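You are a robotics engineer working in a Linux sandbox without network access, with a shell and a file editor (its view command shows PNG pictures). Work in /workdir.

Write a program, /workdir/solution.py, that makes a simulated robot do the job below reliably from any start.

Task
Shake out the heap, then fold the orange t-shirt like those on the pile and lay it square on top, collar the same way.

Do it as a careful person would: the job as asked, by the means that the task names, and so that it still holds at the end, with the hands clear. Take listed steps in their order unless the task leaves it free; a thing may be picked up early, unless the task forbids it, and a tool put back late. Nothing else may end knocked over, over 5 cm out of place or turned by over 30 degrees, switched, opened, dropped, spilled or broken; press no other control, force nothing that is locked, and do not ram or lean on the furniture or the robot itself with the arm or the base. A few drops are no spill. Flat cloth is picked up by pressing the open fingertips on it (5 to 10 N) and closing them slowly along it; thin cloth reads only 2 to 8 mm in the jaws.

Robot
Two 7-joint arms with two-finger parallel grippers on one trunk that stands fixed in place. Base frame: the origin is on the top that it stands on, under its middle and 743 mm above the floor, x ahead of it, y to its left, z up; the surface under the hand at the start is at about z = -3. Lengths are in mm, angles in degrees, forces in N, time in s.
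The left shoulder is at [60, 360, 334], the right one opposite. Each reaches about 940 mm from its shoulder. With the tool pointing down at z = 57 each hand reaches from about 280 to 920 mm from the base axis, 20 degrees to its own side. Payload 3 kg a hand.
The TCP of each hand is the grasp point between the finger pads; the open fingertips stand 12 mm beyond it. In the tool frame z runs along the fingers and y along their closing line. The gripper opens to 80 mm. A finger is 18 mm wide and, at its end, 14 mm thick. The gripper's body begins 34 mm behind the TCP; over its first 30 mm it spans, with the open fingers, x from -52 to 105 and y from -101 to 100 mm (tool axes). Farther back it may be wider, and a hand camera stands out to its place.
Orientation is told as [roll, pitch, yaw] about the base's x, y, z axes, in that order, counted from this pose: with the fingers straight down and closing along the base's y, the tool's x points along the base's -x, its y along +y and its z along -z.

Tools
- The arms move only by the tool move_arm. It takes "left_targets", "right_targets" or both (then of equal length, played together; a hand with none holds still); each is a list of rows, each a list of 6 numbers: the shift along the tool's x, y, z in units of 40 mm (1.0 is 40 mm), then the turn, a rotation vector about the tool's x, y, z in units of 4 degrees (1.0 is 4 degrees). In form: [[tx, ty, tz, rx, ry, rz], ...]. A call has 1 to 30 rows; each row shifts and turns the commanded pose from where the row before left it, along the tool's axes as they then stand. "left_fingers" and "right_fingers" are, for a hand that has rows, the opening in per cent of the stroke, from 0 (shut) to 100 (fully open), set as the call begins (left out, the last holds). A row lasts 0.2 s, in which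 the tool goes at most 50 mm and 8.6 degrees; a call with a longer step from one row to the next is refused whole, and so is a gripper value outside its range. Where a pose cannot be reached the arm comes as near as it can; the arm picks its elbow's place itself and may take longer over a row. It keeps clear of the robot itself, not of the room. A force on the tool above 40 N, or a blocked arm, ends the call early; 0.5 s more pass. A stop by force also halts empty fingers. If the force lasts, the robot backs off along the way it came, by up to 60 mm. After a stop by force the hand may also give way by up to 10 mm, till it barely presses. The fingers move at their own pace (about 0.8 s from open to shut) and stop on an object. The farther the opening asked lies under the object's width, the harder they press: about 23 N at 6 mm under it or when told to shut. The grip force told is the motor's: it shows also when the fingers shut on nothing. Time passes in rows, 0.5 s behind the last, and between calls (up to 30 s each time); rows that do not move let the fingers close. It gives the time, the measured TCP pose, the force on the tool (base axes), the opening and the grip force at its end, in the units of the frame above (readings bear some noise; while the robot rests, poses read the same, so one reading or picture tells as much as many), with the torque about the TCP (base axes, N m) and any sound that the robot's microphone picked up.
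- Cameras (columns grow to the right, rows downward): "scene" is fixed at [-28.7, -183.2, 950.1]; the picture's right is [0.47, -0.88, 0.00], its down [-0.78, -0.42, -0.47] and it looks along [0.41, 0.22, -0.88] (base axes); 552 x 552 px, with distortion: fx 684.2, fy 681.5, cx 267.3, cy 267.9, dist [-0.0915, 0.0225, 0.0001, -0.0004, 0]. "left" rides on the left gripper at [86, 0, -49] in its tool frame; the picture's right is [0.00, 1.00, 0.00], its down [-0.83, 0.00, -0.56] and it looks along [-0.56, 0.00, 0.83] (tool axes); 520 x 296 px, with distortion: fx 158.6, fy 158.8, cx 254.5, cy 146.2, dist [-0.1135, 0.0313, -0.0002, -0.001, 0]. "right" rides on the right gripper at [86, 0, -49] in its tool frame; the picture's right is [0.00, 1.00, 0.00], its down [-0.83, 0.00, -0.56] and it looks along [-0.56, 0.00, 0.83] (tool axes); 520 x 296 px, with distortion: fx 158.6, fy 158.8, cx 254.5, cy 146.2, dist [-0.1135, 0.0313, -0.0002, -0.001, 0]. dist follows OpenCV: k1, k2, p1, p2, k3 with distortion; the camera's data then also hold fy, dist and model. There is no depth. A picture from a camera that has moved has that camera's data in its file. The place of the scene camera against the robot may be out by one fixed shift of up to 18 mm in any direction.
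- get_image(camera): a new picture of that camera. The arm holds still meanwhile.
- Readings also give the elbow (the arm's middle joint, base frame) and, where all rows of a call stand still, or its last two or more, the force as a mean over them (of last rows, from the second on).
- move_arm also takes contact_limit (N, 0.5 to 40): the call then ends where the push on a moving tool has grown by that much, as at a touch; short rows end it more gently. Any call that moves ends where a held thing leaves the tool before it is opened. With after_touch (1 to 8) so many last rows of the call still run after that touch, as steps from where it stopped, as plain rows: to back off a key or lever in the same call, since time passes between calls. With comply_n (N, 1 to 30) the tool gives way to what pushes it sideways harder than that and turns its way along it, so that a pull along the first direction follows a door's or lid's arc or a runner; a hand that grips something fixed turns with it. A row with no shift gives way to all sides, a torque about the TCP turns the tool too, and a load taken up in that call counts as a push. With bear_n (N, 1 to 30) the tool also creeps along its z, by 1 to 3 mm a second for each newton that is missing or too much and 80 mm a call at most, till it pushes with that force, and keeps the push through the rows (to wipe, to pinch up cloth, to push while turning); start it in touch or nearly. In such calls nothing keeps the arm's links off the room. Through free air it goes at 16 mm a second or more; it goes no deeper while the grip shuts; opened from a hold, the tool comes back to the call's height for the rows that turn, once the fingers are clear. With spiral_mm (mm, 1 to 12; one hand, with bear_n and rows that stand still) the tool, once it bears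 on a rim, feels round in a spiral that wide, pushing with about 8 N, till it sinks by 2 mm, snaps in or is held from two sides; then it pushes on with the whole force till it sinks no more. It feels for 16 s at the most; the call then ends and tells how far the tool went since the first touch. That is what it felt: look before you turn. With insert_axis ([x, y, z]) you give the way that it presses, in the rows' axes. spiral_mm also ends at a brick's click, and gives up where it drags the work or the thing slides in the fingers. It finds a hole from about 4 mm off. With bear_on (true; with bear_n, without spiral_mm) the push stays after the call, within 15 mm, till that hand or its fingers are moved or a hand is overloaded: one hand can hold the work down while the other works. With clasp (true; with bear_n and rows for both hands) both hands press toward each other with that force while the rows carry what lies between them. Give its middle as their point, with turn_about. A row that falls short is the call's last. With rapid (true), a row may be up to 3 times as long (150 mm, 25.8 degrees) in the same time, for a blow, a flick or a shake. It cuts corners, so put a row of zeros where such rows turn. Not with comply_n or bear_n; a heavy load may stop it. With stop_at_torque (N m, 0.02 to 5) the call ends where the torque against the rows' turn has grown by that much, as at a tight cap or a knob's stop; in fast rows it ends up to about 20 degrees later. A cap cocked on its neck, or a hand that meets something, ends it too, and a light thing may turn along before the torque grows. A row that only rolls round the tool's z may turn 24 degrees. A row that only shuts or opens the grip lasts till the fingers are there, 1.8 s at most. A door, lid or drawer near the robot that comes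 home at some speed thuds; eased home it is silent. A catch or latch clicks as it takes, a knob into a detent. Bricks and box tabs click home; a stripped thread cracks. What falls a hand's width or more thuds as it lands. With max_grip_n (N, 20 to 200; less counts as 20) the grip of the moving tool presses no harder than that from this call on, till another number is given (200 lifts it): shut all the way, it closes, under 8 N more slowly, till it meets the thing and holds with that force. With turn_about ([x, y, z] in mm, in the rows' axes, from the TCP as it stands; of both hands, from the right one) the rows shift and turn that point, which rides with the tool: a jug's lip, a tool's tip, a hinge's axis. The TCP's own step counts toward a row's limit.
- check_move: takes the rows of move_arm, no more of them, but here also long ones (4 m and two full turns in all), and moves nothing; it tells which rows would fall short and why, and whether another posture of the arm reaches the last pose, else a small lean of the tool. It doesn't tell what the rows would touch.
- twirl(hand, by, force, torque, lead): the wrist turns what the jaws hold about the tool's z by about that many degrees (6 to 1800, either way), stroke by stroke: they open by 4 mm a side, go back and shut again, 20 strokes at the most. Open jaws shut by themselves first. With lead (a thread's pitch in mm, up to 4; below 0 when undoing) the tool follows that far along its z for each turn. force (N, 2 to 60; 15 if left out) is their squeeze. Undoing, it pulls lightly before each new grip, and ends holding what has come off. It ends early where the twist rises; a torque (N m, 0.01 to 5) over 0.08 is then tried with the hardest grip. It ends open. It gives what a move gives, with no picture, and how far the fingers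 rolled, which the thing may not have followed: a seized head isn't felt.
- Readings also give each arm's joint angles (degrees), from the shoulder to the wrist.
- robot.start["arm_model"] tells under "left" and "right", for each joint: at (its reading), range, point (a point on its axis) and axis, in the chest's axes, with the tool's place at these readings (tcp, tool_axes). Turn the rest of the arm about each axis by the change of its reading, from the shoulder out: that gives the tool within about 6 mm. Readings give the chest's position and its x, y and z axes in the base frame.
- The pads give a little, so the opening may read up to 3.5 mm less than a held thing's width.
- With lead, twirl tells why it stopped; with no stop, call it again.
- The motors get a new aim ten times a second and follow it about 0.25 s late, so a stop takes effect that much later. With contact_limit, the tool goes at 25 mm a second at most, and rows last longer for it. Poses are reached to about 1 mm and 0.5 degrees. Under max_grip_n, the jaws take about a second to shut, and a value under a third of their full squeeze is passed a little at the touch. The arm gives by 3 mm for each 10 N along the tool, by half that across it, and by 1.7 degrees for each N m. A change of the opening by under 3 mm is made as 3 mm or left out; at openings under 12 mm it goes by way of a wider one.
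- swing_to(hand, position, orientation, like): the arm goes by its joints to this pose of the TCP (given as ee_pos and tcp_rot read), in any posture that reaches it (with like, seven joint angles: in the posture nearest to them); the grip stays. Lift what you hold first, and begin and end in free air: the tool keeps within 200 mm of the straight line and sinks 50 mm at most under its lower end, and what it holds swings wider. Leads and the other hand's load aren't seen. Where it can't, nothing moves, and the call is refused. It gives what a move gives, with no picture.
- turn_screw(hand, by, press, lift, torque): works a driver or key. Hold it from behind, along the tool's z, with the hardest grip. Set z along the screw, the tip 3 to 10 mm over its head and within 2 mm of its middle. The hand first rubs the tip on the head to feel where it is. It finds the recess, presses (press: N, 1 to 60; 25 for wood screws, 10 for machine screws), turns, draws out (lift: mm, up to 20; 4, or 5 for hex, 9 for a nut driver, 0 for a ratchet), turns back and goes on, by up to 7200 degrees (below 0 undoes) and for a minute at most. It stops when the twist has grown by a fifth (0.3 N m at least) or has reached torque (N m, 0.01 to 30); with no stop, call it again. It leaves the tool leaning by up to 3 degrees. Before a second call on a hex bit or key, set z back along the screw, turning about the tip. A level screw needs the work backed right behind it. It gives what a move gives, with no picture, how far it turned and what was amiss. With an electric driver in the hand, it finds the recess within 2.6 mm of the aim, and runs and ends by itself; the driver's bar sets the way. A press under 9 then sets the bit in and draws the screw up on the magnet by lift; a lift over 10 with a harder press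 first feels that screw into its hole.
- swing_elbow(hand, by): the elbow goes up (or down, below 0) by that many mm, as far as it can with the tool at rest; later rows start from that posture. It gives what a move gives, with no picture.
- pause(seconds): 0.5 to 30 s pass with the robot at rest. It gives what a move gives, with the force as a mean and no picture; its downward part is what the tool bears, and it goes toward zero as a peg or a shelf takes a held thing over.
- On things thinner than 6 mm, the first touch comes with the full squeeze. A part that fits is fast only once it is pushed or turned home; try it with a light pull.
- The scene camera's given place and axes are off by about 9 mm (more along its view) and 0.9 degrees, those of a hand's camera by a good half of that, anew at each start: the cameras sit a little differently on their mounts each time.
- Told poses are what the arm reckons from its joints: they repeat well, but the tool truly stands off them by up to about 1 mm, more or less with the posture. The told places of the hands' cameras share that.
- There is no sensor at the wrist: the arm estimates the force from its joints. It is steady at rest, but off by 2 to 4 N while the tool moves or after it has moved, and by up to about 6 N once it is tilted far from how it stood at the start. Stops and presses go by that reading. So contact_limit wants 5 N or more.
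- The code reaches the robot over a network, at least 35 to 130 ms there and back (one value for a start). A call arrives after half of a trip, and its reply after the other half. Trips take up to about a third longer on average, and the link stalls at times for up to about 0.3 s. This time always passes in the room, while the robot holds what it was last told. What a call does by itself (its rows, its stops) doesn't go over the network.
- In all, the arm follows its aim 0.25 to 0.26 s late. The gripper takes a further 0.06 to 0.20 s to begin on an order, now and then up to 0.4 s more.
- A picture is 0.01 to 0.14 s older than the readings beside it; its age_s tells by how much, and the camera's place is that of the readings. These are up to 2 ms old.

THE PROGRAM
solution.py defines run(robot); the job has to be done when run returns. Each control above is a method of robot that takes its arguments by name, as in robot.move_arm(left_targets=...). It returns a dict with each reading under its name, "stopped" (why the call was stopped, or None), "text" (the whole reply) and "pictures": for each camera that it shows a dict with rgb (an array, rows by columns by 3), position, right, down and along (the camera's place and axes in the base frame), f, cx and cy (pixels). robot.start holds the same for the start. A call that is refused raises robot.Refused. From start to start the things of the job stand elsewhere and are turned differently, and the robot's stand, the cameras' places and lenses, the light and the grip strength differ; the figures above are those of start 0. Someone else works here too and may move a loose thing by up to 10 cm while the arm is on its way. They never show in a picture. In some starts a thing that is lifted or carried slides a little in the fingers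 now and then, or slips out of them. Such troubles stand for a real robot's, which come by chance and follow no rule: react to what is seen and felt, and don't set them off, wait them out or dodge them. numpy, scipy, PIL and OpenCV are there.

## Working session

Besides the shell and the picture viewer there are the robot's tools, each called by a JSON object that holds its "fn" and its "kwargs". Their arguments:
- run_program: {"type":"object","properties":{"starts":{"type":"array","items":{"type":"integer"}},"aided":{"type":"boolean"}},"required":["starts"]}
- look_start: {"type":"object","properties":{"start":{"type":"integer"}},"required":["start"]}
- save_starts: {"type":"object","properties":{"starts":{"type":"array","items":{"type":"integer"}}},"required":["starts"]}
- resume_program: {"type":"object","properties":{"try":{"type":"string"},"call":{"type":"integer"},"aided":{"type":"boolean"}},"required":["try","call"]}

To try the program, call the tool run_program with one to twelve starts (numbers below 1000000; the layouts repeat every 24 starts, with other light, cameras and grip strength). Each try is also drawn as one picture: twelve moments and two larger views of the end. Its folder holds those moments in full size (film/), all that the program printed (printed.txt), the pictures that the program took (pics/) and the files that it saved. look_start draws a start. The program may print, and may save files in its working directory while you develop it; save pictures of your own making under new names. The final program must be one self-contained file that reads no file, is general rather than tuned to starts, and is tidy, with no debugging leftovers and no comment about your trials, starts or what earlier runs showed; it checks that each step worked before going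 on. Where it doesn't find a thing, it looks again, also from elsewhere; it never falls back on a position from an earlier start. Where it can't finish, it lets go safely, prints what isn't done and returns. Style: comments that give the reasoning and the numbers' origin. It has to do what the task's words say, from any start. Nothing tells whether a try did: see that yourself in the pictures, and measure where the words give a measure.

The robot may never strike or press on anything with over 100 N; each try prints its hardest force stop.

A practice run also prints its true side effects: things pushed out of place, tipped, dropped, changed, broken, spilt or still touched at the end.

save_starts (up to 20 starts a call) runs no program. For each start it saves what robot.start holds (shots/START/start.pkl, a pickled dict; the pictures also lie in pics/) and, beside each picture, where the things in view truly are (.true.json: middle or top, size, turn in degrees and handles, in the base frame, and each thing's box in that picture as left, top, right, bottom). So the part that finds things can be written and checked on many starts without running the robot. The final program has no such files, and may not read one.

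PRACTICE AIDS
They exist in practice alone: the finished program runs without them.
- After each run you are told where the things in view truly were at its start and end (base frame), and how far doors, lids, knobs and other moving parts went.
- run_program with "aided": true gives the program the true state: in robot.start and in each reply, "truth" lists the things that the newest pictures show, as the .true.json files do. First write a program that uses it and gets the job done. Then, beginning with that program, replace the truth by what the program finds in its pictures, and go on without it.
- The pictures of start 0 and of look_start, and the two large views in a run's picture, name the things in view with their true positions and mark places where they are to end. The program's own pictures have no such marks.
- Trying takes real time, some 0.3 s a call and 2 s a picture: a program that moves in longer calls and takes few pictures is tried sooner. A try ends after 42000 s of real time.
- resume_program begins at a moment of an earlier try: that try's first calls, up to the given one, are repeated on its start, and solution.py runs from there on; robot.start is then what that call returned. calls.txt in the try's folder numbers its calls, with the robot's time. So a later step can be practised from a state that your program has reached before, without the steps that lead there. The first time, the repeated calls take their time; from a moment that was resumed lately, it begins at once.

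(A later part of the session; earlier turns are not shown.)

```bash
cd /workdir && python3 - <<'E'
import sys; sys.path.insert(0,'dev')
from ed import *
between(A,"def leaned(hand, way):","def elbow_and_wrist",'''def turned_round(way):
    """The same grips with the camera on the hand's other side."""
    return way * [1, 1, 1, 1, -1, -1] + [0, 0, 0, 180, 0, 0]


def leaned(hand, way):
    """The way with the hand leant where upright it would barely reach."""
    height = way[..., 2] + HAND_LENGTH - SHOULDER[hand][2]
    least = np.sqrt(np.maximum((WRIST_SPAN[0] + 30) ** 2 - np.maximum(height, 0) ** 2, 0))
    most = np.sqrt(np.maximum((WRIST_SPAN[1] - 25) ** 2 - height ** 2, 0))
    outward = heading(way[..., 3] - bearing(hand, way))       # how pitch and roll move the wrist
    # The camera and the hand's body keep off the table, and a pinch needs both fingertips down.
    roll = np.interp(way[..., 2], (20, 25, 60), (6, 16, 28))
    way = way.copy()
    for axis, limits in enumerate(((-14, 25), (-roll, roll))):
        radius = (norm(way[..., :2] - SHOULDER[hand][:2]) - WRIST_OFFSET
                  + HAND_LENGTH * (np.radians(way[..., 4:]) * outward).sum(-1))
        lean = np.degrees((np.clip(radius, least, most) - radius) / HAND_LENGTH)
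        way[..., 4 + axis] = np.clip(
            way[..., 4 + axis] + lean * outward[..., axis] / np.maximum(outward[..., axis] ** 2, 0.3), *limits)
    return way


''')
between(A,"def clearances(ways):","def margin(ways)",'''def own_clearances(shape, slack):
    """How far one arm keeps from its joints' ends, the mast and its own shoulder."""
    at, radii = shape
    # A hand meets its own shoulder from the narrow side.
    return [slack, gap(shape, (MAST_BALLS[:, :3], MAST_BALLS[:, 3])),
            gap((at[..., :7, :], radii[:7]), (at[..., -4:, :], radii[-4:] - 25))]


def clearances(ways):
    """All clearances of the arms, pose by pose; a hand that has no way is parked."""
    left, right = (arm_shape(hand, ways.get(hand, PARKED[hand][None])) for hand in HANDS)
    return own_clearances(*left) + own_clearances(*right) + [gap(left[0], right[0])]


''')
between(A,"def margin(ways)","def underside",'''def least(rooms):
    """The least of several clearances all along a way."""
    return functools.reduce(np.minimum, rooms).min(-1)


''')
sub(A,"    least = np.sqrt(np.maximum((WRIST_SPAN[0]","    near = np.sqrt(np.maximum((WRIST_SPAN[0]")
sub(A,"    most = np.sqrt(np.maximum((WRIST_SPAN[1]","    far = np.sqrt(np.maximum((WRIST_SPAN[1]")
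sub(A,"np.clip(radius, least, most)","np.clip(radius, near, far)")
between(P,"def manned(holds):","def in_places","")
between(P,"    def margin(self, ways):","    def places(",'''    def margin(self, ways):
        return least(clearances(ways) + [self.over_pile(way) for way in ways.values()])

    def roomier(self, hand, way, may_turn):
        """A hand's way with its camera on the side on which it has more room."""
        options = leaned(hand, unwound(hand, np.array([way, turned_round(way)])))
        room = least(own_clearances(*arm_shape(hand, options)) + [self.over_pile(options)])
        turn = may_turn & (np.minimum(room[1], AMPLE) > room[0] + 5)
        return np.where(turn[..., None, None], options[1], options[0])

    def manned(self, holds):
        """The ways for each choice of hands that could go through a series of holds.

        Holds whose two points coincide are for one hand. Hands that are close together have no
        room for a camera between them.
        """
        span = norm(holds[..., 0, :2] - holds[..., 1, :2]).min(-1)
        crews = (HANDS, HANDS[::-1]) if span.any() else (HANDS[:1], HANDS[1:])
        return [{hand: self.roomier(hand, holds[..., side, :], (span == 0) | (span > 290))
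                 for side, hand in enumerate(crew)} for crew in crews]

    def lying(self, outline, places):
        return self.grid.sample(self.for_cloth, in_places(probes_of(outline), places)).min(-1)

    def holding(self, holds, places):
        holds = in_places(holds, places)
        reach = np.max([self.margin(ways) for ways in self.manned(holds)], axis=0)
        return np.minimum(self.grid.sample(self.for_fingers, holds[..., 0, :, :2]).min(-1), reach)

''')
sub(P,"in manned(hold(","in room.manned(hold(")
sub(P,"in manned(in_places","in room.manned(in_places")
sub(J,"in manned(in_places","in self.room.manned(in_places")
sub(P,"way * [1, 1, 1, 1, -1, -1] + [0, 0, 0, 180, 0, 0] if about","turned_round(way) if about")
sub(P,"clearances({hand: ways.get(hand, PARKED[hand][None]) for hand in HANDS})","clearances(ways)")
sub(P,"margin(leaning(fit.x)[0])","why(room, leaning(fit.x)[0])")
sub(P,"margin({hand: leaned(hand, way[:1]) for hand, way in ways.items()})","least(clearances({hand: leaned(hand, way[:1]) for hand, way in ways.items()}))")
sub(P,"if margin(ways) > -150","if room.margin(ways) > -150")
sub(P,"guess, least, most = np.reshape","guess, lowest, highest = np.reshape")
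sub(P,"np.append(most - least,","np.append(highest - lowest,")
sub(P,"np.append(least, 0 * leans - 80), np.append(most,","np.append(lowest, 0 * leans - 80), np.append(highest,")
sub(J,"margin(goals)","least(clearances(goals))")
sub(P,"np.min([on_table + OVERHANG, from_things, grid.xy[..., 0] + 20], 0)","np.min([AMPLE * (1 + on_table / OVERHANG), 1.5 * from_things, grid.xy[..., 0] + 20], 0)")
sub(P,"OVERHANG = 35 ","OVERHANG = 70 ")
sub(P,"self.for_packet = np.minimum(on_table + OVERHANG, from_robot)","self.for_packet = np.minimum(on_table + OVERHANG / 2, from_robot)")
sub('dev/hook.py',"'mastL mastR selfL selfR arms jointL jointR'","'jointL mastL selfL jointR mastR selfR arms'")
E
bash dev/build.sh dev/hook.py; export OMP_NUM_THREADS=1 OPENBLAS_NUM_THREADS=1; python3 - <<'E'
import sys; sys.path.insert(0,'/workdir/dev')
from sol import *
for yaw in (0,45,90,-90,180):
    p=pose((300,360),80,yaw)[None]; q=leaned('left',p); print(q.round(), norm((elbow_and_wrist('left',p)[1]-SHOULDER['left'])[:,:2]), norm((elbow_and_wrist('left',q)[1]-SHOULDER['left'])[:,:2]))
E
python3 dev/sim.py 1 3 4 6 8 9 12 13 23 19
```

```text
[[300. 360.  80.   0.  24.   0.]] [152.] [245.2061514]
[[300. 360.  80.  45.  25.   9.]] [152.] [247.70540203]
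[[300. 360.  80.  90.   0.  24.]] [152.] [245.2061514]
[[300. 360.  80. -90.   0. -24.]] [152.] [245.2061514]
[[300. 360.  80. 180. -14.   0.]] [152.] [204.69180848]
1 9s T39 E-10 G4s fo14 fo-11 sl6 fo8 ca-1
3 13s T37 E9 G16d fo12 sl17 fo21 sl-12 fo14 sl-51 ca-3 dr-1
4 15s T28 E-23 G-24s G6h fo6 sl2 fo7 sl-7 fo-8 sl-31 ca-2
6 14s T19 E-5 G-12d G-5s fo3 fo-11 sl5 fo4 ca-1
8 10s T22 E-37 G-5s fo14 sl6 fo20 sl-6 fo-2 ca-7
9 10s T13 E-19 G1d fo8 sl3 fo15 sl-6 fo2 ca-8
12 20s T22 T38 T38 T37 T37 T37 T37 T37 <Beginning anew: the shirt would not lie flat> <Not done: the shirt is not folded and on the pile>
13 16s T30 E-20 G-40s G0h fo2 sl-1 sl8 sl8 sl8 <Beginning anew: a fold could not be made> <Not done: the shirt is not folded and on the pile>
23 10s T-3 E26 G8s fo21 sl21 fo24 sl19 fo28 dr-4
19 11s T36 E-12 G13d fo31 sl19 fo24 sl8 fo10 sl-43 ca-3
```

```bash
cd /workdir && cat > dev/t11.py <<'E'
import sys,pickle,os; sys.path.insert(0,'/workdir/dev'); os.chdir('/tmp')
exec(open('/workdir/solution.py').read())
n=int(sys.argv[1]); k=int(sys.argv[2])
to,ta,po,pa=pickle.load(open('/workdir/dev/lay.pkl','rb'))[n]; table=Frame(to,ta); room=Room(table,Frame(po,pa))
e=[e for t,e in pickle.load(open(f'/tmp/f_start{n}/tr.pkl','rb')) if t=='c'][k]
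g=Grid(table.origin,760,3); m=g.fill(e); cloth=Cloth(g,m,m*1.)
_m=Room.manned
def man(self,holds):
    r=_m(self,holds)
    if holds.shape[-3]==13:
        for ways in r:
            reach=room.margin({h:w[:,2:] for h,w in ways.items()}); j=reach.argmax(); w={h:v[j] for h,v in ways.items()}
            print(len(reach),list(w),why(room,w),'|',why(room,part(w,slice(0,1))),[v[[0,8,-1],:2].round().tolist() for v in w.values()])
    return r
Room.manned=man
print([round(p[0]) for p in plans_by_ends(room,cloth)])
E
python3 dev/t11.py 12 1;  python3 dev/t11.py 12 2; python3 dev/t11.py 8 1; grep -E "READY|FOLD|SLID|FLAT" /tmp/f_start13/log.txt | cut -c1-200
```

```text
203 ['left', 'right'] farr@0=-115 jointR@0=-115 arms@7=-108 | farr@0=-115 jointR@0=-115 arms@0=-56 [[[278.0, 83.0], [549.0, -265.0], [169.0, -326.0]], [[245.0, 575.0], [464.0, 273.0], [83.0, 212.0]]]
203 ['right', 'left'] jointR@12=-31 mastL@12=-29 jointL@10=-24 | jointL@0=33 piler@0=45 nearl@0=53 [[[278.0, 83.0], [598.0, -180.0], [246.0, -337.0]], [[245.0, 575.0], [377.0, 318.0], [25.0, 162.0]]]
203 ['left', 'right'] farr@0=-115 jointR@0=-115 arms@3=-99 | farr@0=-115 jointR@0=-115 arms@0=-56 [[[278.0, 83.0], [-54.0, -97.0], [146.0, 232.0]], [[245.0, 575.0], [411.0, -381.0], [612.0, -52.0]]]
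203 ['right', 'left'] mastR@9=-30 arms@12=-13 selfR@8=25 | jointL@0=35 piler@0=45 nearl@0=55 [[[278.0, 83.0], [-16.0, -209.0], [44.0, 172.0]], [[245.0, 575.0], [522.0, -293.0], [582.0, 87.0]]]
203 ['left', 'right'] mastL@8=-33 jointL@12=-26 selfL@4=-24 | jointL@0=33 piler@0=45 nearl@0=53 [[[245.0, 575.0], [-37.0, -97.0], [159.0, 235.0]], [[278.0, 83.0], [431.0, -375.0], [628.0, -43.0]]]
203 ['right', 'left'] farr@0=-115 jointR@0=-115 arms@4=-103 | farr@0=-115 jointR@0=-115 arms@0=-56 [[[245.0, 575.0], [-25.0, -194.0], [36.0, 186.0]], [[278.0, 83.0], [513.0, -282.0], [574.0, 98.0]]]
203 ['left', 'right'] mastR@8=-17 nearr@9=-17 jointR@9=-17 | jointL@0=33 piler@0=45 nearl@0=53 [[[245.0, 575.0], [408.0, 276.0], [672.0, -4.0]], [[278.0, 83.0], [11.0, -99.0], [276.0, -379.0]]]
203 ['right', 'left'] farr@0=-115 jointR@0=-115 arms@3=-85 | farr@0=-115 jointR@0=-115 arms@0=-56 [[[245.0, 575.0], [504.0, 260.0], [589.0, -116.0]], [[278.0, 83.0], [-27.0, 139.0], [58.0, -236.0]]]
[]
203 ['left', 'right'] jointR@6=-137 farr@0=-136 arms@8=-129 | farr@0=-136 jointR@0=-136 arms@0=-40 [[[194.0, 149.0], [284.0, -343.0], [-39.0, -134.0]], [[527.0, 524.0], [580.0, 114.0], [257.0, 323.0]]]
203 ['right', 'left'] jointR@12=-31 mastL@12=-29 jointL@10=-24 | jointL@0=40 arms@0=46 pilel@0=53 [[[194.0, 149.0], [598.0, -180.0], [246.0, -337.0]], [[527.0, 524.0], [377.0, 318.0], [25.0, 162.0]]]
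203 ['left', 'right'] farr@0=-136 jointR@0=-136 arms@1=-70 | farr@0=-136 jointR@0=-136 arms@0=-40 [[[194.0, 149.0], [-1.0, 284.0], [380.0, 337.0]], [[527.0, 524.0], [74.0, -256.0], [456.0, -203.0]]]
203 ['right', 'left'] mastR@10=-15 arms@12=-12 selfR@8=16 | jointR@0=31 arms@0=46 pilel@0=53 [[[194.0, 149.0], [13.0, -205.0], [80.0, 174.0]], [[527.0, 524.0], [550.0, -300.0], [617.0, 79.0]]]
203 ['left', 'right'] selfL@5=-24 nearl@9=-17 jointL@9=-17 | jointL@0=40 arms@0=46 pilel@0=53 [[[527.0, 524.0], [-1.0, 284.0], [380.0, 337.0]], [[194.0, 149.0], [74.0, -256.0], [456.0, -203.0]]]
203 ['right', 'left'] farr@0=-136 jointR@0=-136 arms@9=-110 | farr@0=-136 jointR@0=-136 arms@0=-40 [[[527.0, 524.0], [314.0, 279.0], [609.0, 32.0]], [[194.0, 149.0], [-37.0, -138.0], [258.0, -386.0]]]
203 ['left', 'right'] mastR@8=-17 nearr@9=-17 jointR@9=-17 | jointL@0=40 arms@0=46 pilel@0=53 [[[527.0, 524.0], [408.0, 276.0], [672.0, -4.0]], [[194.0, 149.0], [11.0, -99.0], [276.0, -379.0]]]
203 ['right', 'left'] farr@0=-136 jointR@0=-136 jointL@12=-130 | farr@0=-136 jointR@0=-136 arms@0=-40 [[[527.0, 524.0], [-51.0, 135.0], [244.0, 383.0]], [[194.0, 149.0], [299.0, -282.0], [594.0, -35.0]]]
[]
196 ['left', 'right'] mastR@1=-31 farl@0=-21 jointL@0=-21 | farl@0=-21 jointL@0=-21 mastR@0=-17 [[[515.0, -395.0], [281.0, 222.0], [623.0, 46.0]], [[119.0, -89.0], [30.0, -262.0], [372.0, -439.0]]]
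196 ['right', 'left'] mastL@1=-15 arms@12=-1 fingr@0=24 | mastL@0=-11 fingr@0=24 fingl@0=61 [[[515.0, -395.0], [686.0, -73.0], [517.0, -419.0]], [[119.0, -89.0], [197.0, 167.0], [27.0, -179.0]]]
196 ['left', 'right'] arms@8=-102 farl@4=-102 jointL@4=-102 | farl@0=-44 jointL@0=-44 mastR@0=4 [[[515.0, -395.0], [273.0, -491.0], [21.0, -200.0]], [[119.0, -89.0], [685.0, -133.0], [432.0, 157.0]]]
196 ['right', 'left'] mastL@1=-15 jointR@12=6 nearr@12=22 | mastL@0=-11 fingr@0=24 fingl@0=61 [[[515.0, -395.0], [600.0, -405.0], [220.0, -464.0]], [[119.0, -89.0], [516.0, 133.0], [136.0, 74.0]]]
196 ['left', 'right'] mastL@9=-16 jointL@12=-9 arms@6=-4 | mastL@0=-11 fingr@0=24 fingl@0=61 [[[119.0, -89.0], [-38.0, -150.0], [125.0, 198.0]], [[515.0, -395.0], [455.0, -382.0], [618.0, -34.0]]]
196 ['right', 'left'] farl@0=-21 jointL@0=-21 mastR@11=-14 | farl@0=-21 jointL@0=-21 mastR@0=4 [[[119.0, -89.0], [86.0, -253.0], [70.0, 132.0]], [[515.0, -395.0], [631.0, -231.0], [615.0, 154.0]]]
196 ['left', 'right'] mastL@1=-15 mastR@6=21 fingr@0=24 | mastL@0=-11 fingr@0=24 jointR@0=57 [[[119.0, -89.0], [188.0, -44.0], [573.0, -44.0]], [[515.0, -395.0], [188.0, -588.0], [573.0, -588.0]]]
196 ['right', 'left'] farl@0=-44 jointL@0=-44 mastR@1=-31 | farl@0=-44 jointL@0=-44 mastR@0=-17 [[[119.0, -89.0], [-60.0, -97.0], [187.0, 198.0]], [[515.0, -395.0], [357.0, -447.0], [605.0, -152.0]]]
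[-51, -35, -37, -39, -37, -38, -39]
[2s] READY 30 ['left'] mastL@0=3 nearl@9=48 jointL@9=48
[3s] READY -20 ['right', 'left'] mastR@11=-9 piler@0=56 arms@12=60
[7s] READY -40 ['right', 'left'] mastR@12=-11 arms@11=-1 piler@0=8
[7s] FLAT False flaw 2.290595835605556 [-87.8 -11.4]
[12s] READY 0 ['left', 'right'] fingr@0=-51 fingl@0=6 pilel@0=8
[12s] FLAT False flaw 2.3650788480953224 [-95.4   2.8]
[12s] FOLD [543.2   1.2 210.7] 2.301727294921875 arms@6=2 mastL@0=13 piler@4=19
[12s] READY 2 ['right', 'left'] arms@6=3 mastL@0=13 piler@4=19
[12s] FOLD [543.    1.2 210.8] -99.72044757492415 fingl@0=-100 fingr@0=-36 piler@6=-24
[13s] READY -1 ['right', 'left'] pilel@0=8 mastR@4=9 jointR@4=31
[13s] SLID (array([ 12.1, -71.3]), -6.016448039208058)
[13s] FOLD [ 495.9   56.2 -155.2] -19.198133109611803 piler@4=-19 arms@2=5 fingl@0=11
[14s] READY 8 ['right', 'left'] pilel@0=8 mastR@0=8 fingl@0=30
[14s] SLID (array([-5.5,  1.9]), -0.3365108688205396)
[14s] FOLD [ 501.3   56.8 -155.5] -22.481705665695017 piler@4=-22 arms@2=6 fingl@0=10
[15s] READY 8 ['left', 'right'] mastL@4=3 piler@2=8 fingr@0=24
[15s] SLID (array([-0.8, -7. ]), 0.5762064185818758)
[15s] FOLD [ 498.8   63.6 -154.8] -16.53142995354682 piler@4=-17 arms@2=7 fingl@0=12
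[17s] READY 8 ['left', 'right'] mastL@4=1 piler@0=8 fingr@0=26
[17s] SLID (array([4.1, 3.5]), -0.05896797013605237)
```

```bash
cd /workdir && python3 - <<'E'
import sys; sys.path.insert(0,'dev')
from ed import *
between(P,"def eased(room, course","def carry_course","")
sub(P,"# ---------------------------------------------------------------- plans for shaking out",'''def eased(room, course, numbers=()):
    """A scored plan whose hands lean and turn a little, so that the arms have room all along.

    course(numbers) gives the ways and the costs of those numbers; each number is given as
    (first guess, lowest, highest).
    """
    guess, lowest, highest = np.reshape(numbers, (-1, 3)).T
    course = functools.lru_cache(course)
    first, _ = course(tuple(guess))
    plain = np.array(list(first.values()))
    leans = np.array([leaned(hand, way) - way for hand, way in first.items()])[..., 3:]
    # Where the hand presses, both fingertips have to be down and to close the right way.
    presses = plain[..., 2] - room.floor(plain[..., :2]) < ON_TABLE + 7
    prices = np.where(presses[..., None], (1 / 4, 1 / 16, 2), (1 / 12, 1 / 16, 1 / 16))

    def leaning(trials):
        ways, costs = zip(*(course(tuple(trial[:len(guess)])) for trial in trials))
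        ways = np.array([list(each.values()) for each in ways])
        tilts = trials[:, len(guess):].reshape(-1, *leans.shape)
        ways[..., 3:] += tilts
        return dict(zip(first, np.swapaxes(ways, 0, 1))), [np.array(costs), tilts * prices, np.diff(tilts, axis=2) / 16]

    def shortfalls(trials):
        ways, costs = leaning(np.atleast_2d(trials))
        ways = {hand: along_way(way, np.arange(3 * way.shape[1] - 2) / 3) for hand, way in ways.items()}
        rooms = [clearance - AMPLE / 2 for clearance in clearances(ways)]
        for way in ways.values():
            rooms += [room.over_pile(way), 4 * (underside(way)[..., 2].min(-1) - PACKET_THICKNESS)]
        costs += [np.minimum(left, 0) / 2 for left in np.broadcast_arrays(*rooms)]
        return np.hstack([cost.reshape(len(cost), -1) for cost in costs]).squeeze()

    fit = optimize.least_squares(
        shortfalls, np.append(guess, leans), max_nfev=25, ftol=1e-3, x_scale=np.append(highest - lowest, 90 + 0 * leans),
        jac=lambda trial: (shortfalls(trial + 0.3 * np.eye(len(trial))) - shortfalls(trial)).T / 0.3,
        bounds=(np.append(lowest, 0 * leans - 80), np.append(highest, 0 * leans + 80)))
    log('eased', round(-norm(fit.fun)), fit.x[:len(guess)], list(first), fit.nfev, abs(fit.x[len(guess):]).reshape(-1, 3).max(0), why(room, part(leaning(fit.x[None])[0], 0)))
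    return -norm(fit.fun), part(leaning(fit.x[None])[0], 0)


# ---------------------------------------------------------------- plans for shaking out''')
sub(P,"PACKET_THICKNESS = 16\n","")
sub(S,"PACKET = Shape(box(-0.5, 0.5, -0.5, 0.5) * PILE_SIZE)\n","PACKET = Shape(box(-0.5, 0.5, -0.5, 0.5) * PILE_SIZE)\nPACKET_THICKNESS = 16\n")
between(P,"    def over_pile(","    def margin(self",'''    def over_pile(self, poses):
        """How far a hand's body keeps from the pile. Heights are better known, so they count more."""
        corners = underside(poses)
        beside = -depth_in_box(self.pile.to_local(corners[..., :2]), PILE_SIZE) - 30
        top = PILE_HEIGHT + np.interp(poses[..., 2:3], (25, 60), (2, PACKET_THICKNESS))
        return np.maximum(beside, 4 * (corners[..., 2] - top)).min(-1)

''')
sub(A,"def tool_axes(poses):",'''def part(ways, poses):
    return {hand: way[poses] for hand, way in ways.items()}


def along_way(way, marks):
    """The poses at fractional places in a way."""
    count = way.shape[-2]
    return np.transpose([np.interp(marks, range(count), own) for own in np.eye(count)]) @ way


def tool_axes(poses):''')
between(A,"        rows = {hand: self.rows(hand, np.transpose(","        for hand, way in ways.items():\n            if not stop",'''        stop = self.play({hand: self.rows(hand, along_way(way, marks)) for hand, way in ways.items()}, opening, **options)
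''')
between(J,"def part(ways","class Job","")
sub(A,"4 * (JOINT_RANGE - 3 - turn)], axis=0)          # a degree counts as 4 mm","4 * (JOINT_RANGE - 3 - turn),          # a degree counts as 4 mm\n                    8 * (SIDE[hand] * bearing(hand, wrist) + 104) + 999 * (SIDE[hand] * wrist[..., 1] > 0)], axis=0)")
sub(P,"eased(room, course, numbers, 15)","eased(room, course, numbers)")
between(P,"    options = [{hand: unwound(hand, holds[:, side])}",None,"    return [(room.margin(ways), ways) for ways in room.manned(holds)]\n")
between(J,"    def get_ready(","    def press(",'''    def get_ready(self, plans, least_score=-150):
        """Bring the hands over the start of the best plan that the arms can carry through."""
        for score, plan in sorted([plan for plan in plans if plan[0] > least_score], key=lambda plan: -plan[0])[:12]:
            _, ways = eased(self.room, lambda _: (plan, []))
            if least(clearances(ways)) > -25 and least(map(self.room.over_pile, ways.values())) > -12:
                ways = {hand: raised(way, self.table_z) for hand, way in ways.items()}
                with contextlib.suppress(Trouble):
                    self.arms.travel({hand: raised(way[0], 110) for hand, way in ways.items()})
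                    if self.arms.can_follow(ways):
                        log('READY', round(score), list(ways), why(self.room, ways))
                        return ways

''')
sub(P,"if at_pinch > -20:","if at_pinch > -30:")
sub(P,"np.minimum(merits, 2 * reach - 10)","np.minimum(merits, reach + 5) + np.minimum(np.maximum(merits, reach), 0)")
sub(P,"if reach[k] > -15]","if reach[k] > -50]")
sub(P,"holds[[0, 2, -1]]","holds[::2]"); sub(J,"holds[[0, 2, -1]]","holds[::2]")
sub(J,"self.room.holding(holds, frame.place) > -14 and self.get_ready(plans, -14)","self.room.holding(holds[::2], frame.place) > -14 and self.get_ready(plans, -40)")
sub(J,"self.get_ready(drag_plans(self.room, packet), -70)","self.get_ready(drag_plans(self.room, packet))")
sub(J,"self.room.floor(packet.to_base(PACKET.outline)).any()","self.room.floor(packet.to_base(0.7 * PACKET.edge)).any()")
E
bash dev/build.sh dev/hook.py; export OMP_NUM_THREADS=1 OPENBLAS_NUM_THREADS=1; time python3 dev/sim.py $(seq 0 23) 2>&1 | tail -30; grep -E "eased|READY" /tmp/f_start12/log.txt | cut -c1-200;  grep -E "eased|READY" /tmp/f_start17/log.txt | cut -c1-200 | tail -14
```

```text
0 36s T40 E39 G29d fo29 fo23 fo3 sl-27 sl-21 sl-21 sl-21 sl-20 <Not done: the folded shirt lies 462 mm off the pile's edges>
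1 14s T39 E8 G-5d fo-4 sl15 fo29 sl11 fo24 sl-48 ca-1
2 12s T40 E40 G28d fo40 fo29 sl6 fo22 sl-45 ca-5 dr104
3 15s T37 E9 G11h fo17 sl11 fo18 sl9 fo25 sl-37 ca-2 dr24
4 15s T28 E-1 G-19s fo-7 sl-12 fo-18 sl9 fo8 sl-51 ca-2
5 13s T40 E31 G28d fo77 fo23 fo-8 sl-41 ca-34
6 11s T19 E11 G-4d fo4 fo-11 sl-1 fo8 ca-1
7 11s T-24 E27 G16s fo22 sl15 fo27 sl15 fo34 dr104
8 13s T22 E-16 G-4s fo13 sl4 fo16 sl-15 fo0 sl-49 ca-2
9 13s T15 E-37 G-25d fo-4 sl4 fo17 sl-7 fo2 ca-7
10 14s T36 E-2 G20d fo23 sl11 fo15 sl11 fo25 ca-4
11 23s T40 E38 G25d fo32 fo81 sl10 fo20 sl-46 sl-21 sl-21 sl-20 sl-20 <Not done: the folded shirt lies 547 mm off the pile's edges>
12 19s T22 E-27 G-26s G0h fo-5 sl-12 fo4 sl15 fo17 sl-47 ca-1
13 14s T30 E4 G-27s fo10 sl2 fo14 sl19 fo19 sl-52 ca-3
14 17s T37 E16 G23s fo32 sl24 fo33 sl23 fo34 sl-38 ca-20
15 13s T38 E32 G26d fo43 fo29 sl15 fo24 sl-39 ca-41 dr60
16 13s T40 E36 G29d fo39 fo8 sl20 fo24 ca-32
17 11s T40 E36 G40h fo34 fo26 fo7 sl-49 ca-36
18 12s T40 E36 G29d fo28 fo36 fo9 ca-38
19 12s T36 E8 G13d fo31 sl19 fo30 sl0 fo5 sl-42 ca-3
20 13s T29 E4 G2d fo3 sl6 fo20 sl5 fo8 sl-46 ca-1
21 11s T34 E33 G28d fo38 fo-8 sl19 fo25 sl-49 ca-22
22 11s T18 E39 G38h fo28 fo2 sl8 fo9 sl-44 dr-38
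23 11s T-3 E26 G8s fo21 sl21 fo24 sl19 fo30 dr-29
[2s] eased -2 [] ['left'] 15 [ 6.5 18.4  5. ] mastL@0=16 selfL@9=36 jointL@10=43
[2s] READY 22 ['left'] mastL@0=16 selfL@9=36 jointL@10=43
[3s] eased -11 [] ['right', 'left'] 21 [11.4 11.9 13.2] jointR@12=3 jointL@12=14 mastL@11=14
[3s] READY -27 ['right', 'left'] jointR@12=3 mastL@11=13 jointL@12=14
[8s] eased -1 [] ['right', 'left'] 23 [0.9 3.9 2. ] mastR@12=15 jointR@11=15 jointL@0=15
[8s] READY -26 ['right', 'left'] piler@0=8 mastR@12=15 jointR@11=15
[14s] eased -1 [] ['left', 'right'] 16 [2.5 8.8 1.9] fingr@0=-82 mastR@6=15 selfR@9=15
[14s] READY 0 ['left', 'right'] fingr@0=-82 pilel@0=8 selfR@9=15
[14s] eased -14 [] ['left', 'right'] 5 [0. 0. 0.] pilel@0=-5 arms@2=-4 fingl@0=23
[14s] READY -5 ['left', 'right'] pilel@0=-5 arms@2=-3 fingl@0=23
[16s] eased 0 [] ['left', 'right'] 25 [0. 0. 0.] fingr@0=14 jointL@4=15 piler@3=16
[16s] READY -12 ['left', 'right'] piler@3=8 fingr@0=14 jointL@4=15
[16s] eased -2 [] ['left', 'right'] 9 [ 5.6 20.3  5.4] piler@6=4 fingr@0=6 mastL@0=29
[16s] READY 4 ['left', 'right'] piler@6=4 fingr@0=6 mastL@0=29
[17s] eased 0 [] ['left', 'right'] 1 [0. 0. 0.] piler@0=16 jointL@4=31 pilel@4=41
[17s] READY 15 ['left', 'right'] piler@0=8 jointL@4=31 pilel@4=41
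[17s] eased 0 [] ['left', 'right'] 10 [1.1 3.6 1.2] mastR@1=17 pilel@1=20 farl@6=25
[17s] READY 17 ['left', 'right'] mastR@1=17 pilel@1=20 farl@6=25
[18s] eased 0 [] ['right'] 1 [0. 0. 0.] piler@3=16 arms@4=68 fingr@0=80
[18s] READY -47 ['right'] piler@3=8 arms@4=68 fingr@0=80
[18s] eased -1 [ 0.   0.   0.   9.9  1.   0.  54.8] ['left', 'right'] 24 [ 0.5  6.9 12.2] fingr@0=-6 pilel@0=-0 piler@0=3
[19s] eased 0 [] ['left', 'right'] 25 [0.  0.  0.1] fingr@0=-6 pilel@0=-0 piler@0=3
[19s] READY -1 ['left', 'right'] pilel@0=-8 fingr@0=-6 piler@0=3
[9s] eased 0 [] ['right', 'left'] 1 [0. 0. 0.] arms@1=34 fingl@0=41 mastR@0=48
[9s] READY 34 ['right', 'left'] arms@1=33 fingl@0=41 mastR@0=48
[9s] eased 0 [] ['left', 'right'] 1 [0. 0. 0.] farr@0=26 jointR@0=26 arms@5=29
[9s] READY 26 ['left', 'right'] farr@0=25 jointR@0=25 arms@5=29
[9s] eased -4 [] ['right', 'left'] 2 [0. 0. 0.] fingr@0=-2 jointL@6=7 nearl@6=20
[9s] READY 7 ['right', 'left'] fingr@0=-2 jointL@6=7 nearl@6=21
[9s] eased 0 [] ['right'] 1 [0. 0. 0.] farr@4=153 jointR@4=153 arms@0=155
[9s] READY -49 ['right'] farr@4=153 jointR@4=153 arms@0=155
[10s] eased -36 [-91.5  34.7 -11.5  65.1   5.6  -3.9  53.8] ['right', 'left'] 25 [62.4 24.8 57.1] mastL@6=-19 jointR@5=14 pilel@7=16
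[11s] eased -65 [-99.2  16.8  -4.5  75.8   1.8 -16.8  58.2] ['right', 'left'] 22 [45.5 13.5 40.8] mastL@6=-58 jointL@6=-38 arms@5=-11
[11s] eased -41 [-79.9  33.4  -9.9  54.1   3.2  -5.1  54.5] ['right', 'left'] 23 [65.4 31.2 48.1] mastL@6=-23 jointR@5=14 arms@5=17
[11s] eased -64 [-85.2  38.3  -5.   64.5   5.1  10.2  52.3] ['right', 'left'] 15 [36.4 16.3 37.1] mastL@6=-71 arms@5=-13 jointL@7=9
[12s] eased -26 [] ['right', 'left'] 22 [ 4.5 12.8 23. ] mastL@6=-8 arms@5=14 jointR@5=15
[12s] READY -36 ['right', 'left'] mastL@6=-7 arms@5=13 jointR@5=15
real	2m59.856s
user	5m52.092s
sys	0m1.969s
```

```bash
cd /workdir && python3 - <<'E'
import sys; sys.path.insert(0,'dev')
from ed import *
between(P,"    fit = optimize.least_squares(\n        shortfalls","# ---------------------------------------------------------------- plans for shaking",'''    start = np.append(guess, leans)
    bounds = np.append(lowest, 0 * leans - 80) - start, np.append(highest, 0 * leans + 80) - start
    fit = optimize.least_squares(
        lambda step: shortfalls(start + step), 0 * start, bounds=bounds, x_scale=bounds[1] - bounds[0], max_nfev=30, ftol=1e-3,
        jac=lambda step: (shortfalls(start + step + 0.3 * np.eye(len(step))) - shortfalls(start + step)).T / 0.3)
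    ways = part(leaning([start] + fit.x)[0], 0)
    log('eased', round(-norm(fit.fun)), (start + fit.x)[:len(guess)], list(first), fit.nfev, abs(start + fit.x)[len(guess):].reshape(-1, 3).max(0), why(room, ways))
    return -norm(fit.fun), ways


''')
sub(P,"leaning([start] + fit.x)","leaning((start + fit.x)[None])")
E
bash dev/build.sh dev/hook.py; export OMP_NUM_THREADS=1 OPENBLAS_NUM_THREADS=1; time python3 dev/sim.py 0 7 23 11 22 17 5 14 15 16 18 21 2>&1 | tail -30; for n in 0 11; do grep -E "eased|READY|SLID|STACK" /tmp/f_start$n/log.txt | cut -c1-200 | tail -8; done;  python3 dev/simshow.py view/sim.png 4 380 0 7 23 11 22 17 5 14
```

```text
0 36s T40 E39 G29d fo29 fo23 fo3 sl-27 sl-21 sl-21 sl-21 sl-20 <Not done: the folded shirt lies 462 mm off the pile's edges>
7 10s T-24 E27 G16s fo22 sl15 fo27 sl15 fo34 dr104
23 10s T-3 E26 G8s fo21 sl21 fo24 sl19 fo30 dr-29
11 22s T40 E38 G25d fo32 fo81 sl10 fo20 sl-46 sl-21 sl-21 sl-20 sl-20 <Not done: the folded shirt lies 547 mm off the pile's edges>
22 11s T18 E39 G38h fo28 fo2 sl8 fo9 sl-44 dr-38
17 11s T40 E36 G40h fo34 fo26 fo7 sl-49 ca-39
5 12s T40 E31 G28d fo77 fo23 fo-8 sl-41 ca-28 dr57
14 16s T37 E16 G23s fo32 sl24 fo33 sl23 fo34 sl-38 ca-18
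15 14s T38 E32 G26d fo43 fo29 sl15 fo24 sl-39 ca-47 dr63
16 15s T40 E36 G29d fo39 fo8 sl20 fo24 ca-32
18 12s T40 E36 G29d fo28 fo36 fo9 ca-34 dr70
21 11s T34 E33 G28d fo38 fo-8 sl19 fo25 sl-49 ca-22
[35s] eased -56 [] ['right', 'left'] 17 [28.  10.5 18.3] farl@5=-37 jointL@5=-37 arms@4=28
[36s] eased -56 [] ['right', 'left'] 20 [18.1 30.7 25.9] farl@5=-37 jointL@5=-37 arms@5=26
[36s] eased -67 [] ['right', 'left'] 16 [17.1  6.6 19.4] farl@5=-51 jointL@5=-51 pilel@9=3
[36s] eased -67 [] ['right', 'left'] 16 [16.2  7.2 19.5] farl@5=-51 jointL@5=-51 pilel@9=4
[37s] eased 0 [] ['left'] 1 [0. 0. 0.] fingl@0=127 jointR@0=176 mastR@0=183
[37s] READY -20 ['left'] fingl@0=127 jointR@0=176 mastR@0=183
[37s] SLID (array([0.7, 2.3]), 0.777749960836843)
[37s] STACK (array([ 4.7, -1.5]), 0.06246342541953709) (array([257.4, 461.7]), -0.08920345334655622) 461.90632391540885
[21s] eased -181 [  1.7   8.8   1.7  91.    2.  -19.1  55. ] ['right', 'left'] 15 [38.6 27.8 31.8] jointR@9=-108 mastR@8=-37 arms@8=-35
[21s] eased -160 [  3.    5.9   2.  134.5   1.2 -34.8  52.1] ['right', 'left'] 17 [61.1 42.9 44.1] jointR@9=-99 arms@9=-59 mastL@9=-37
[22s] eased -175 [ 0.6  4.8  0.7 16.5  0.8 -0.4 54.8] ['right', 'left'] 13 [11.8 16.2  6.3] jointR@9=-192 mastL@6=-44 arms@9=-40
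[22s] eased -186 [ 0.   0.3  0.  10.4  0.9 -0.1 55. ] ['right', 'left'] 17 [2.5 7.  3. ] jointR@9=-218 mastL@6=-49 arms@5=-13
[22s] eased 0 [] ['left'] 1 [0. 0. 0.] jointL@0=132 nearl@0=150 jointR@0=176
[22s] READY -20 ['left'] jointL@0=132 nearl@0=150 jointR@0=176
[22s] SLID (array([3. , 0.8]), 0.7461907255459437)
[22s] STACK (array([ 3. , -1.1]), -2.084109861303375) (array([ 91.7, 542.6]), -2.075463985947522) 547.054206552235
real	1m39.922s
user	3m5.668s
sys	0m1.017s
```

View /workdir/view/sim.png

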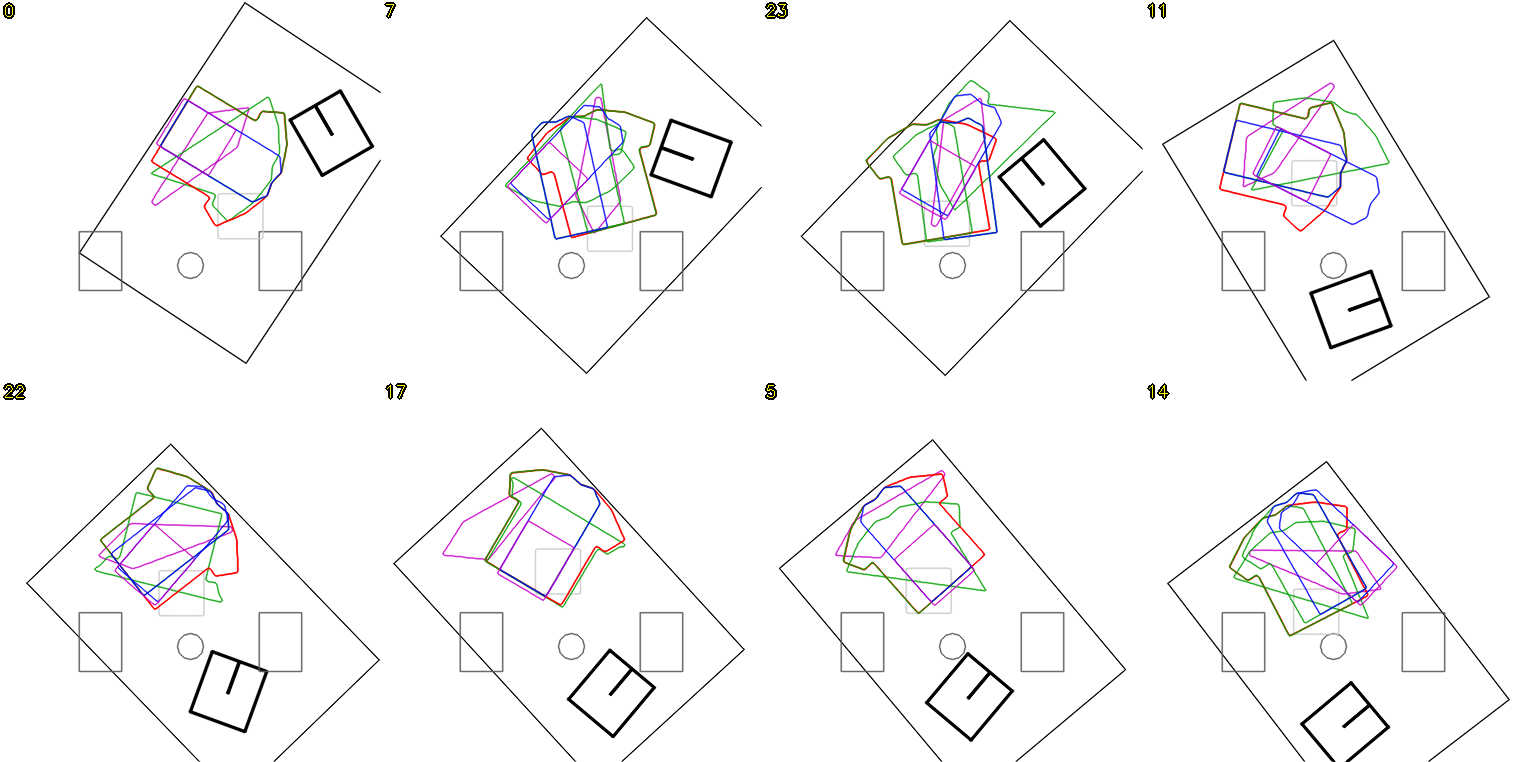

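```bash
cd /workdir && python3 - <<'E'
import sys; sys.path.insert(0,'dev')
from ed import *
sub(A,"4 * (JOINT_RANGE - 3 - turn),          # a degree counts as 4 mm\n                    8 * (SIDE[hand] * bearing(hand, wrist) + 104) + 999 * (SIDE[hand] * wrist[..., 1] > 0)], axis=0)","4 * (JOINT_RANGE - 3 - turn)], axis=0)          # a degree counts as 4 mm")
between(P,"    start = np.append(guess, leans)","# ---------------------------------------------------------------- plans for shaking",'''    best = descend(shortfalls, np.append(guess, leans), np.append(lowest, 0 * leans - 80), np.append(highest, 0 * leans + 80))
    log('eased', round(-norm(shortfalls(best))[0]), best[0, :len(guess)], list(first), abs(best)[0, len(guess):].reshape(-1, 3).max(0), why(room, part(leaning(best)[0], 0)))
    return -norm(shortfalls(best))[0], part(leaning(best)[0], 0)


''')
sub(P,"leaning(np.atleast_2d(trials))","leaning(trials)")
sub(P,"for cost in costs]).squeeze()","for cost in costs])")
sub(P,'''        for way in ways.values():
            rooms += [room.over_pile(way), 4 * (underside(way)[..., 2].min(-1) - PACKET_THICKNESS)]
''','''        for hand, way in ways.items():
            rooms += [room.over_pile(way), 4 * (underside(way)[..., 2].min(-1) - PACKET_THICKNESS)]
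            if (first[hand][:, :2] * (1, -SIDE[hand]) > 0).all(-1).any():     # this arm passes before the mast
                rooms.append(8 * (SIDE[hand] * bearing(hand, elbow_and_wrist(hand, way)[1]) + 100))
''')
sub(P,"if (first[hand][:, :2] * (1, -SIDE[hand]) > 0).all(-1).any():     #","if first[hand][0, 0] > 0 > SIDE[hand] * room.pile.origin[1]:      #")
sub(P,"def eased(room",'''def descend(misses, start, lowest, highest):
    """Least squares by damped Newton steps, for a function that rates many trials at once."""
    best, units = start[None], np.eye(len(start))
    for _ in range(30):
        here = misses(best)[0]
        slopes = (misses(best + 0.3 * units) - here) / 0.3
        slopes[(np.clip(best - slopes @ here, lowest, highest) == best)[0]] = 0
        steps = [np.linalg.solve(slopes @ slopes.T + damping * units, slopes @ here) for damping in np.logspace(-4, 1, 11)]
        trials = np.clip(best - steps, lowest, highest)
        costs = norm(misses(trials))
        if costs.min() > norm(here) - 0.02:
            break
        best = trials[[costs.argmin()]]
    return best


def eased(room''')
sub(P,"def slide_plans(room, frame, outline, press, later, lead=None):","def slide_plans(room, frame, outline, press, later, lead):")
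sub(P,"    spreads = np.repeat([[30, 30, 8], [90, 90, 25], [200, 200, 90]], 500, axis=0)\n    places, merits = best_places(rate, here + spreads * np.random.default_rng(0).normal(size=spreads.shape))\n",
'''    dice = np.random.default_rng(0)
    by_pile = frame.moved(*frame.offset_of(room.before_pile)).place
    places, merits = best_places(rate, np.vstack([dice.normal(about, spread, (400, 3)) for about, spread in (
        (here, (30, 30, 8)), (here, (90, 90, 25)), (here, (200, 200, 90)), (by_pile, (30, 30, 8)))]))
''')
sub(P,"        self.pile, self.from_robot = pile, from_robot\n","        self.pile, self.before_pile, self.from_robot = pile, pile.moved((PILE_SIZE[0] + 55, 0)), from_robot\n")
sub(J,"self.room.pile.moved((PILE_SIZE[0] + 40, 0))","self.room.before_pile")
E
bash dev/build.sh dev/hook.py; export OMP_NUM_THREADS=1 OPENBLAS_NUM_THREADS=1; time python3 dev/sim.py 0 7 23 11 22 17 5 14 15 16 18 21 2>&1 | tail -30; for n in 0 11 22 17; do echo $n; grep -E "eased|READY|SLID|STACK" /tmp/f_start$n/log.txt | cut -c1-200 | tail -12; done
```

```text
0 13s T40 E39 G29d fo29 fo23 fo3 sl-10 dr5
7 11s T-24 E27 G16s fo22 sl16 fo24 sl15 fo33 dr104
23 11s T-3 E26 G8s fo21 sl20 fo25 sl18 fo34 dr-29
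11 19s T40 E38 G25d fo32 fo81 sl11 fo28 sl-47 sl-20 sl-20 sl-21 sl-21 <Not done: the folded shirt lies 587 mm off the pile's edges>
22 11s T18 E39 G38h fo28 fo2 sl8 fo27 sl-26 dr-34
17 13s T40 E36 G40h fo34 fo26 fo7 sl-48 ca-24 dr81
5 13s T40 E31 G28d fo77 fo23 fo-8 sl-41 ca-33 dr48
14 16s T37 E16 G23s fo32 sl24 fo31 sl24 fo32 sl-38 ca-38 dr47
15 10s T38 E32 G26d fo43 fo29 sl16 fo28 sl-37 dr-44
16 14s T40 E36 G29d fo39 fo8 sl20 fo25 ca-22
18 13s T40 E36 G29d fo28 fo36 fo9 ca-24 dr70
21 13s T34 E33 G28d fo38 fo-8 sl19 fo24 sl-48 dr-17
0
[12s] eased -56 [  3.5  -4.9   4.3   6.2  37.  -39.4 100. ] ['right', 'left'] [34.5 51.3 44.1] farl@5=-29 jointL@5=-29 arms@4=21
[12s] eased -55 [] ['right', 'left'] [14.2 44.1 11.9] farl@5=-29 jointL@5=-29 arms@5=16
[12s] eased -55 [] ['right', 'left'] [19.9 20.3 16.7] farl@5=-29 jointL@5=-29 arms@5=18
[13s] eased -65 [] ['right', 'left'] [14.4 48.5 14.4] farl@5=-51 jointL@5=-51 arms@5=19
[13s] eased -67 [] ['right', 'left'] [19.9 21.6 15.2] farl@5=-50 jointL@5=-50 arms@4=21
[13s] eased 0 [] ['right'] [0. 0. 0.] piler@3=24 farr@4=74 jointR@4=74
[13s] READY -10 ['right'] piler@3=24 farr@4=73 jointR@4=73
[13s] SLID (array([-193.7, -431.8]), -28.964828236843402)
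[13s] STACK (array([ 4.4, -3.3]), -2.5694215161761917) (array([303.9,  -1.3]), -2.7489301954906864) 309.1798473109756
[14s] eased 0 [] ['right'] [0. 0. 0.] piler@0=5 fingr@0=21 jointR@11=133
[14s] READY 5 ['right'] piler@0=-3 fingr@0=21 jointR@11=133
[14s] STACK (array([-0.3, -1.1]), -3.629030819768957) (array([-0.3, -1.1]), -3.629030819768957) 8.998045859468647
11
[17s] SLID (array([3. , 0.7]), 0.7461907255459437)
[17s] STACK (array([3.4, 1. ]), -0.722512536142176) (array([107.4, 584.9]), 0.11802172346864381) 585.1803710198291
[17s] eased -103 [ 0.2  1.3  2.8 16.  16.2 -2.1 71.4] ['right', 'left'] [33.  32.7 23.5] mastL@9=-55 arms@5=-22 jointR@5=11
[17s] eased -100 [  0.7   3.1   6.5  23.9  24.  -52.   99.1] ['right', 'left'] [19.3 37.9 42.1] mastL@6=-49 arms@5=-21 pilel@9=7
[18s] eased -107 [ 0.2  1.4  2.8 16.2 19.9 -3.1 71.7] ['right', 'left'] [32.2 32.9 27.1] mastL@9=-57 arms@5=-24 pilel@9=-0
[18s] eased -89 [ 0.2  0.8  1.8 14.6  3.9 -3.2 60.5] ['right', 'left'] [16.1 46.  23.3] mastL@9=-36 arms@5=-13 jointL@7=-0
[18s] eased -89 [ 0.2  0.8  1.8 14.8  3.9 -2.9 55.5] ['right', 'left'] [19.5 47.5 22.9] mastL@8=-41 arms@5=-12 jointL@7=-0
[19s] eased -89 [ 0.2  0.8  1.8 14.6  3.9 -3.2 60.5] ['right', 'left'] [16.1 46.  23.3] mastL@9=-36 arms@5=-13 jointL@7=-0
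[19s] eased 0 [] ['left'] [0. 0. 0.] jointL@0=169 jointR@0=176 mastR@0=183
[19s] READY -21 ['left'] jointL@0=169 jointR@0=176 mastR@0=183
[19s] SLID (array([3. , 0.7]), 0.7461907255459437)
[19s] STACK (array([ 3. , -1.1]), -2.084109861303375) (array([113.5, 584.6]), -1.2198974122887876) 587.2650667172445
22
[11s] eased -1 [] ['right', 'left'] [ 0.6 12.9  0. ] arms@4=15 jointL@0=30 nearl@0=54
[11s] READY 8 ['right', 'left'] arms@4=15 jointL@0=30 nearl@0=55
[11s] SLID (array([ 298.3, -294.5]), 99.03005280310168)
[11s] eased 0 [] ['right', 'left'] [0. 0. 0.] mastL@5=27 jointR@4=34 arms@6=39
[11s] READY 27 ['right', 'left'] mastL@5=28 jointR@4=34 arms@6=39
[12s] eased -2 [] ['left'] [ 6.1 11.9  0.2] arms@4=13 mastL@4=15 pilel@4=31
[12s] READY -26 ['left'] arms@4=12 mastL@4=14 pilel@4=31
[12s] SLID (array([182.9, -81.5]), 98.71909663125672)
[12s] STACK (array([ 4.8, -0.5]), 1.2458532659043726) (array([303.6,  90.7]), -13.083575569046559) 331.0781353906797
[12s] eased -35 [] ['right'] [10.3 11.6 10.5] mastR@0=-8 jointR@2=6 nearr@2=6
[12s] READY -34 ['right'] mastR@0=-8 jointR@2=6 nearr@2=6
[12s] STACK (array([-0. , -2.8]), 2.815871556819843) (array([-0. , -2.8]), 2.815871556819843) 8.951708750529946
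17
[10s] eased -118 [ -3.6  11.1 -11.9  28.2  43.3 -33.5  96.1] ['right', 'left'] [17.1 53.3 63.4] mastL@8=-71 pilel@9=-38 arms@5=-12
[10s] eased -148 [-2.1  6.3 -5.8 17.9 47.9 -5.8 60.8] ['right', 'left'] [10.5 26.7 58.5] mastL@8=-69 pilel@9=-41 arms@5=-26
[10s] eased -130 [ -6.2  12.1 -10.8  36.6  42.4 -29.8  94. ] ['right', 'left'] [17.2 43.2 55.9] mastL@9=-65 jointR@5=-22 pilel@9=-19
[11s] eased -24 [-11.3  17.9 -28.8  32.3  23.1  -6.3 100. ] ['right', 'left'] [28.8 59.6 70. ] mastL@8=6 pilel@7=8 arms@7=11
[12s] eased -16 [-36.2  23.6 -41.8  39.   10.6 -62.5 100. ] ['right', 'left'] [23.3 30.7 78.7] pilel@7=-1 mastL@7=8 arms@7=12
[12s] eased -27 [-20.1  18.9 -36.5  62.9  22.2 -16.9 100. ] ['right', 'left'] [32.4 72.1 69.3] jointR@5=4 mastL@9=5 pilel@7=8
[13s] eased -4 [] ['right', 'left'] [ 4.   8.8 17.3] pilel@7=-1 mastL@7=10 arms@7=13
[13s] READY -24 ['right', 'left'] pilel@7=-9 mastL@7=10 arms@7=13
[13s] STACK (array([ 3.5, -1.1]), 0.9065082995931277) (array([14.1,  1.6]), -1.4568273542142833) 16.88468028668133
[13s] eased 0 [] ['right'] [0. 0. 0.] fingr@0=-59 jointR@10=81 mastR@11=100
[13s] READY 81 ['right'] fingr@0=-59 jointR@10=81 piler@10=96
[13s] STACK (array([-2.4, 11.3]), 0.5719298206165604) (array([-2.4, 11.3]), 0.5719298206165604) 12.523338353956674
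real	1m26.975s
user	2m38.645s
sys	0m1.293s
```

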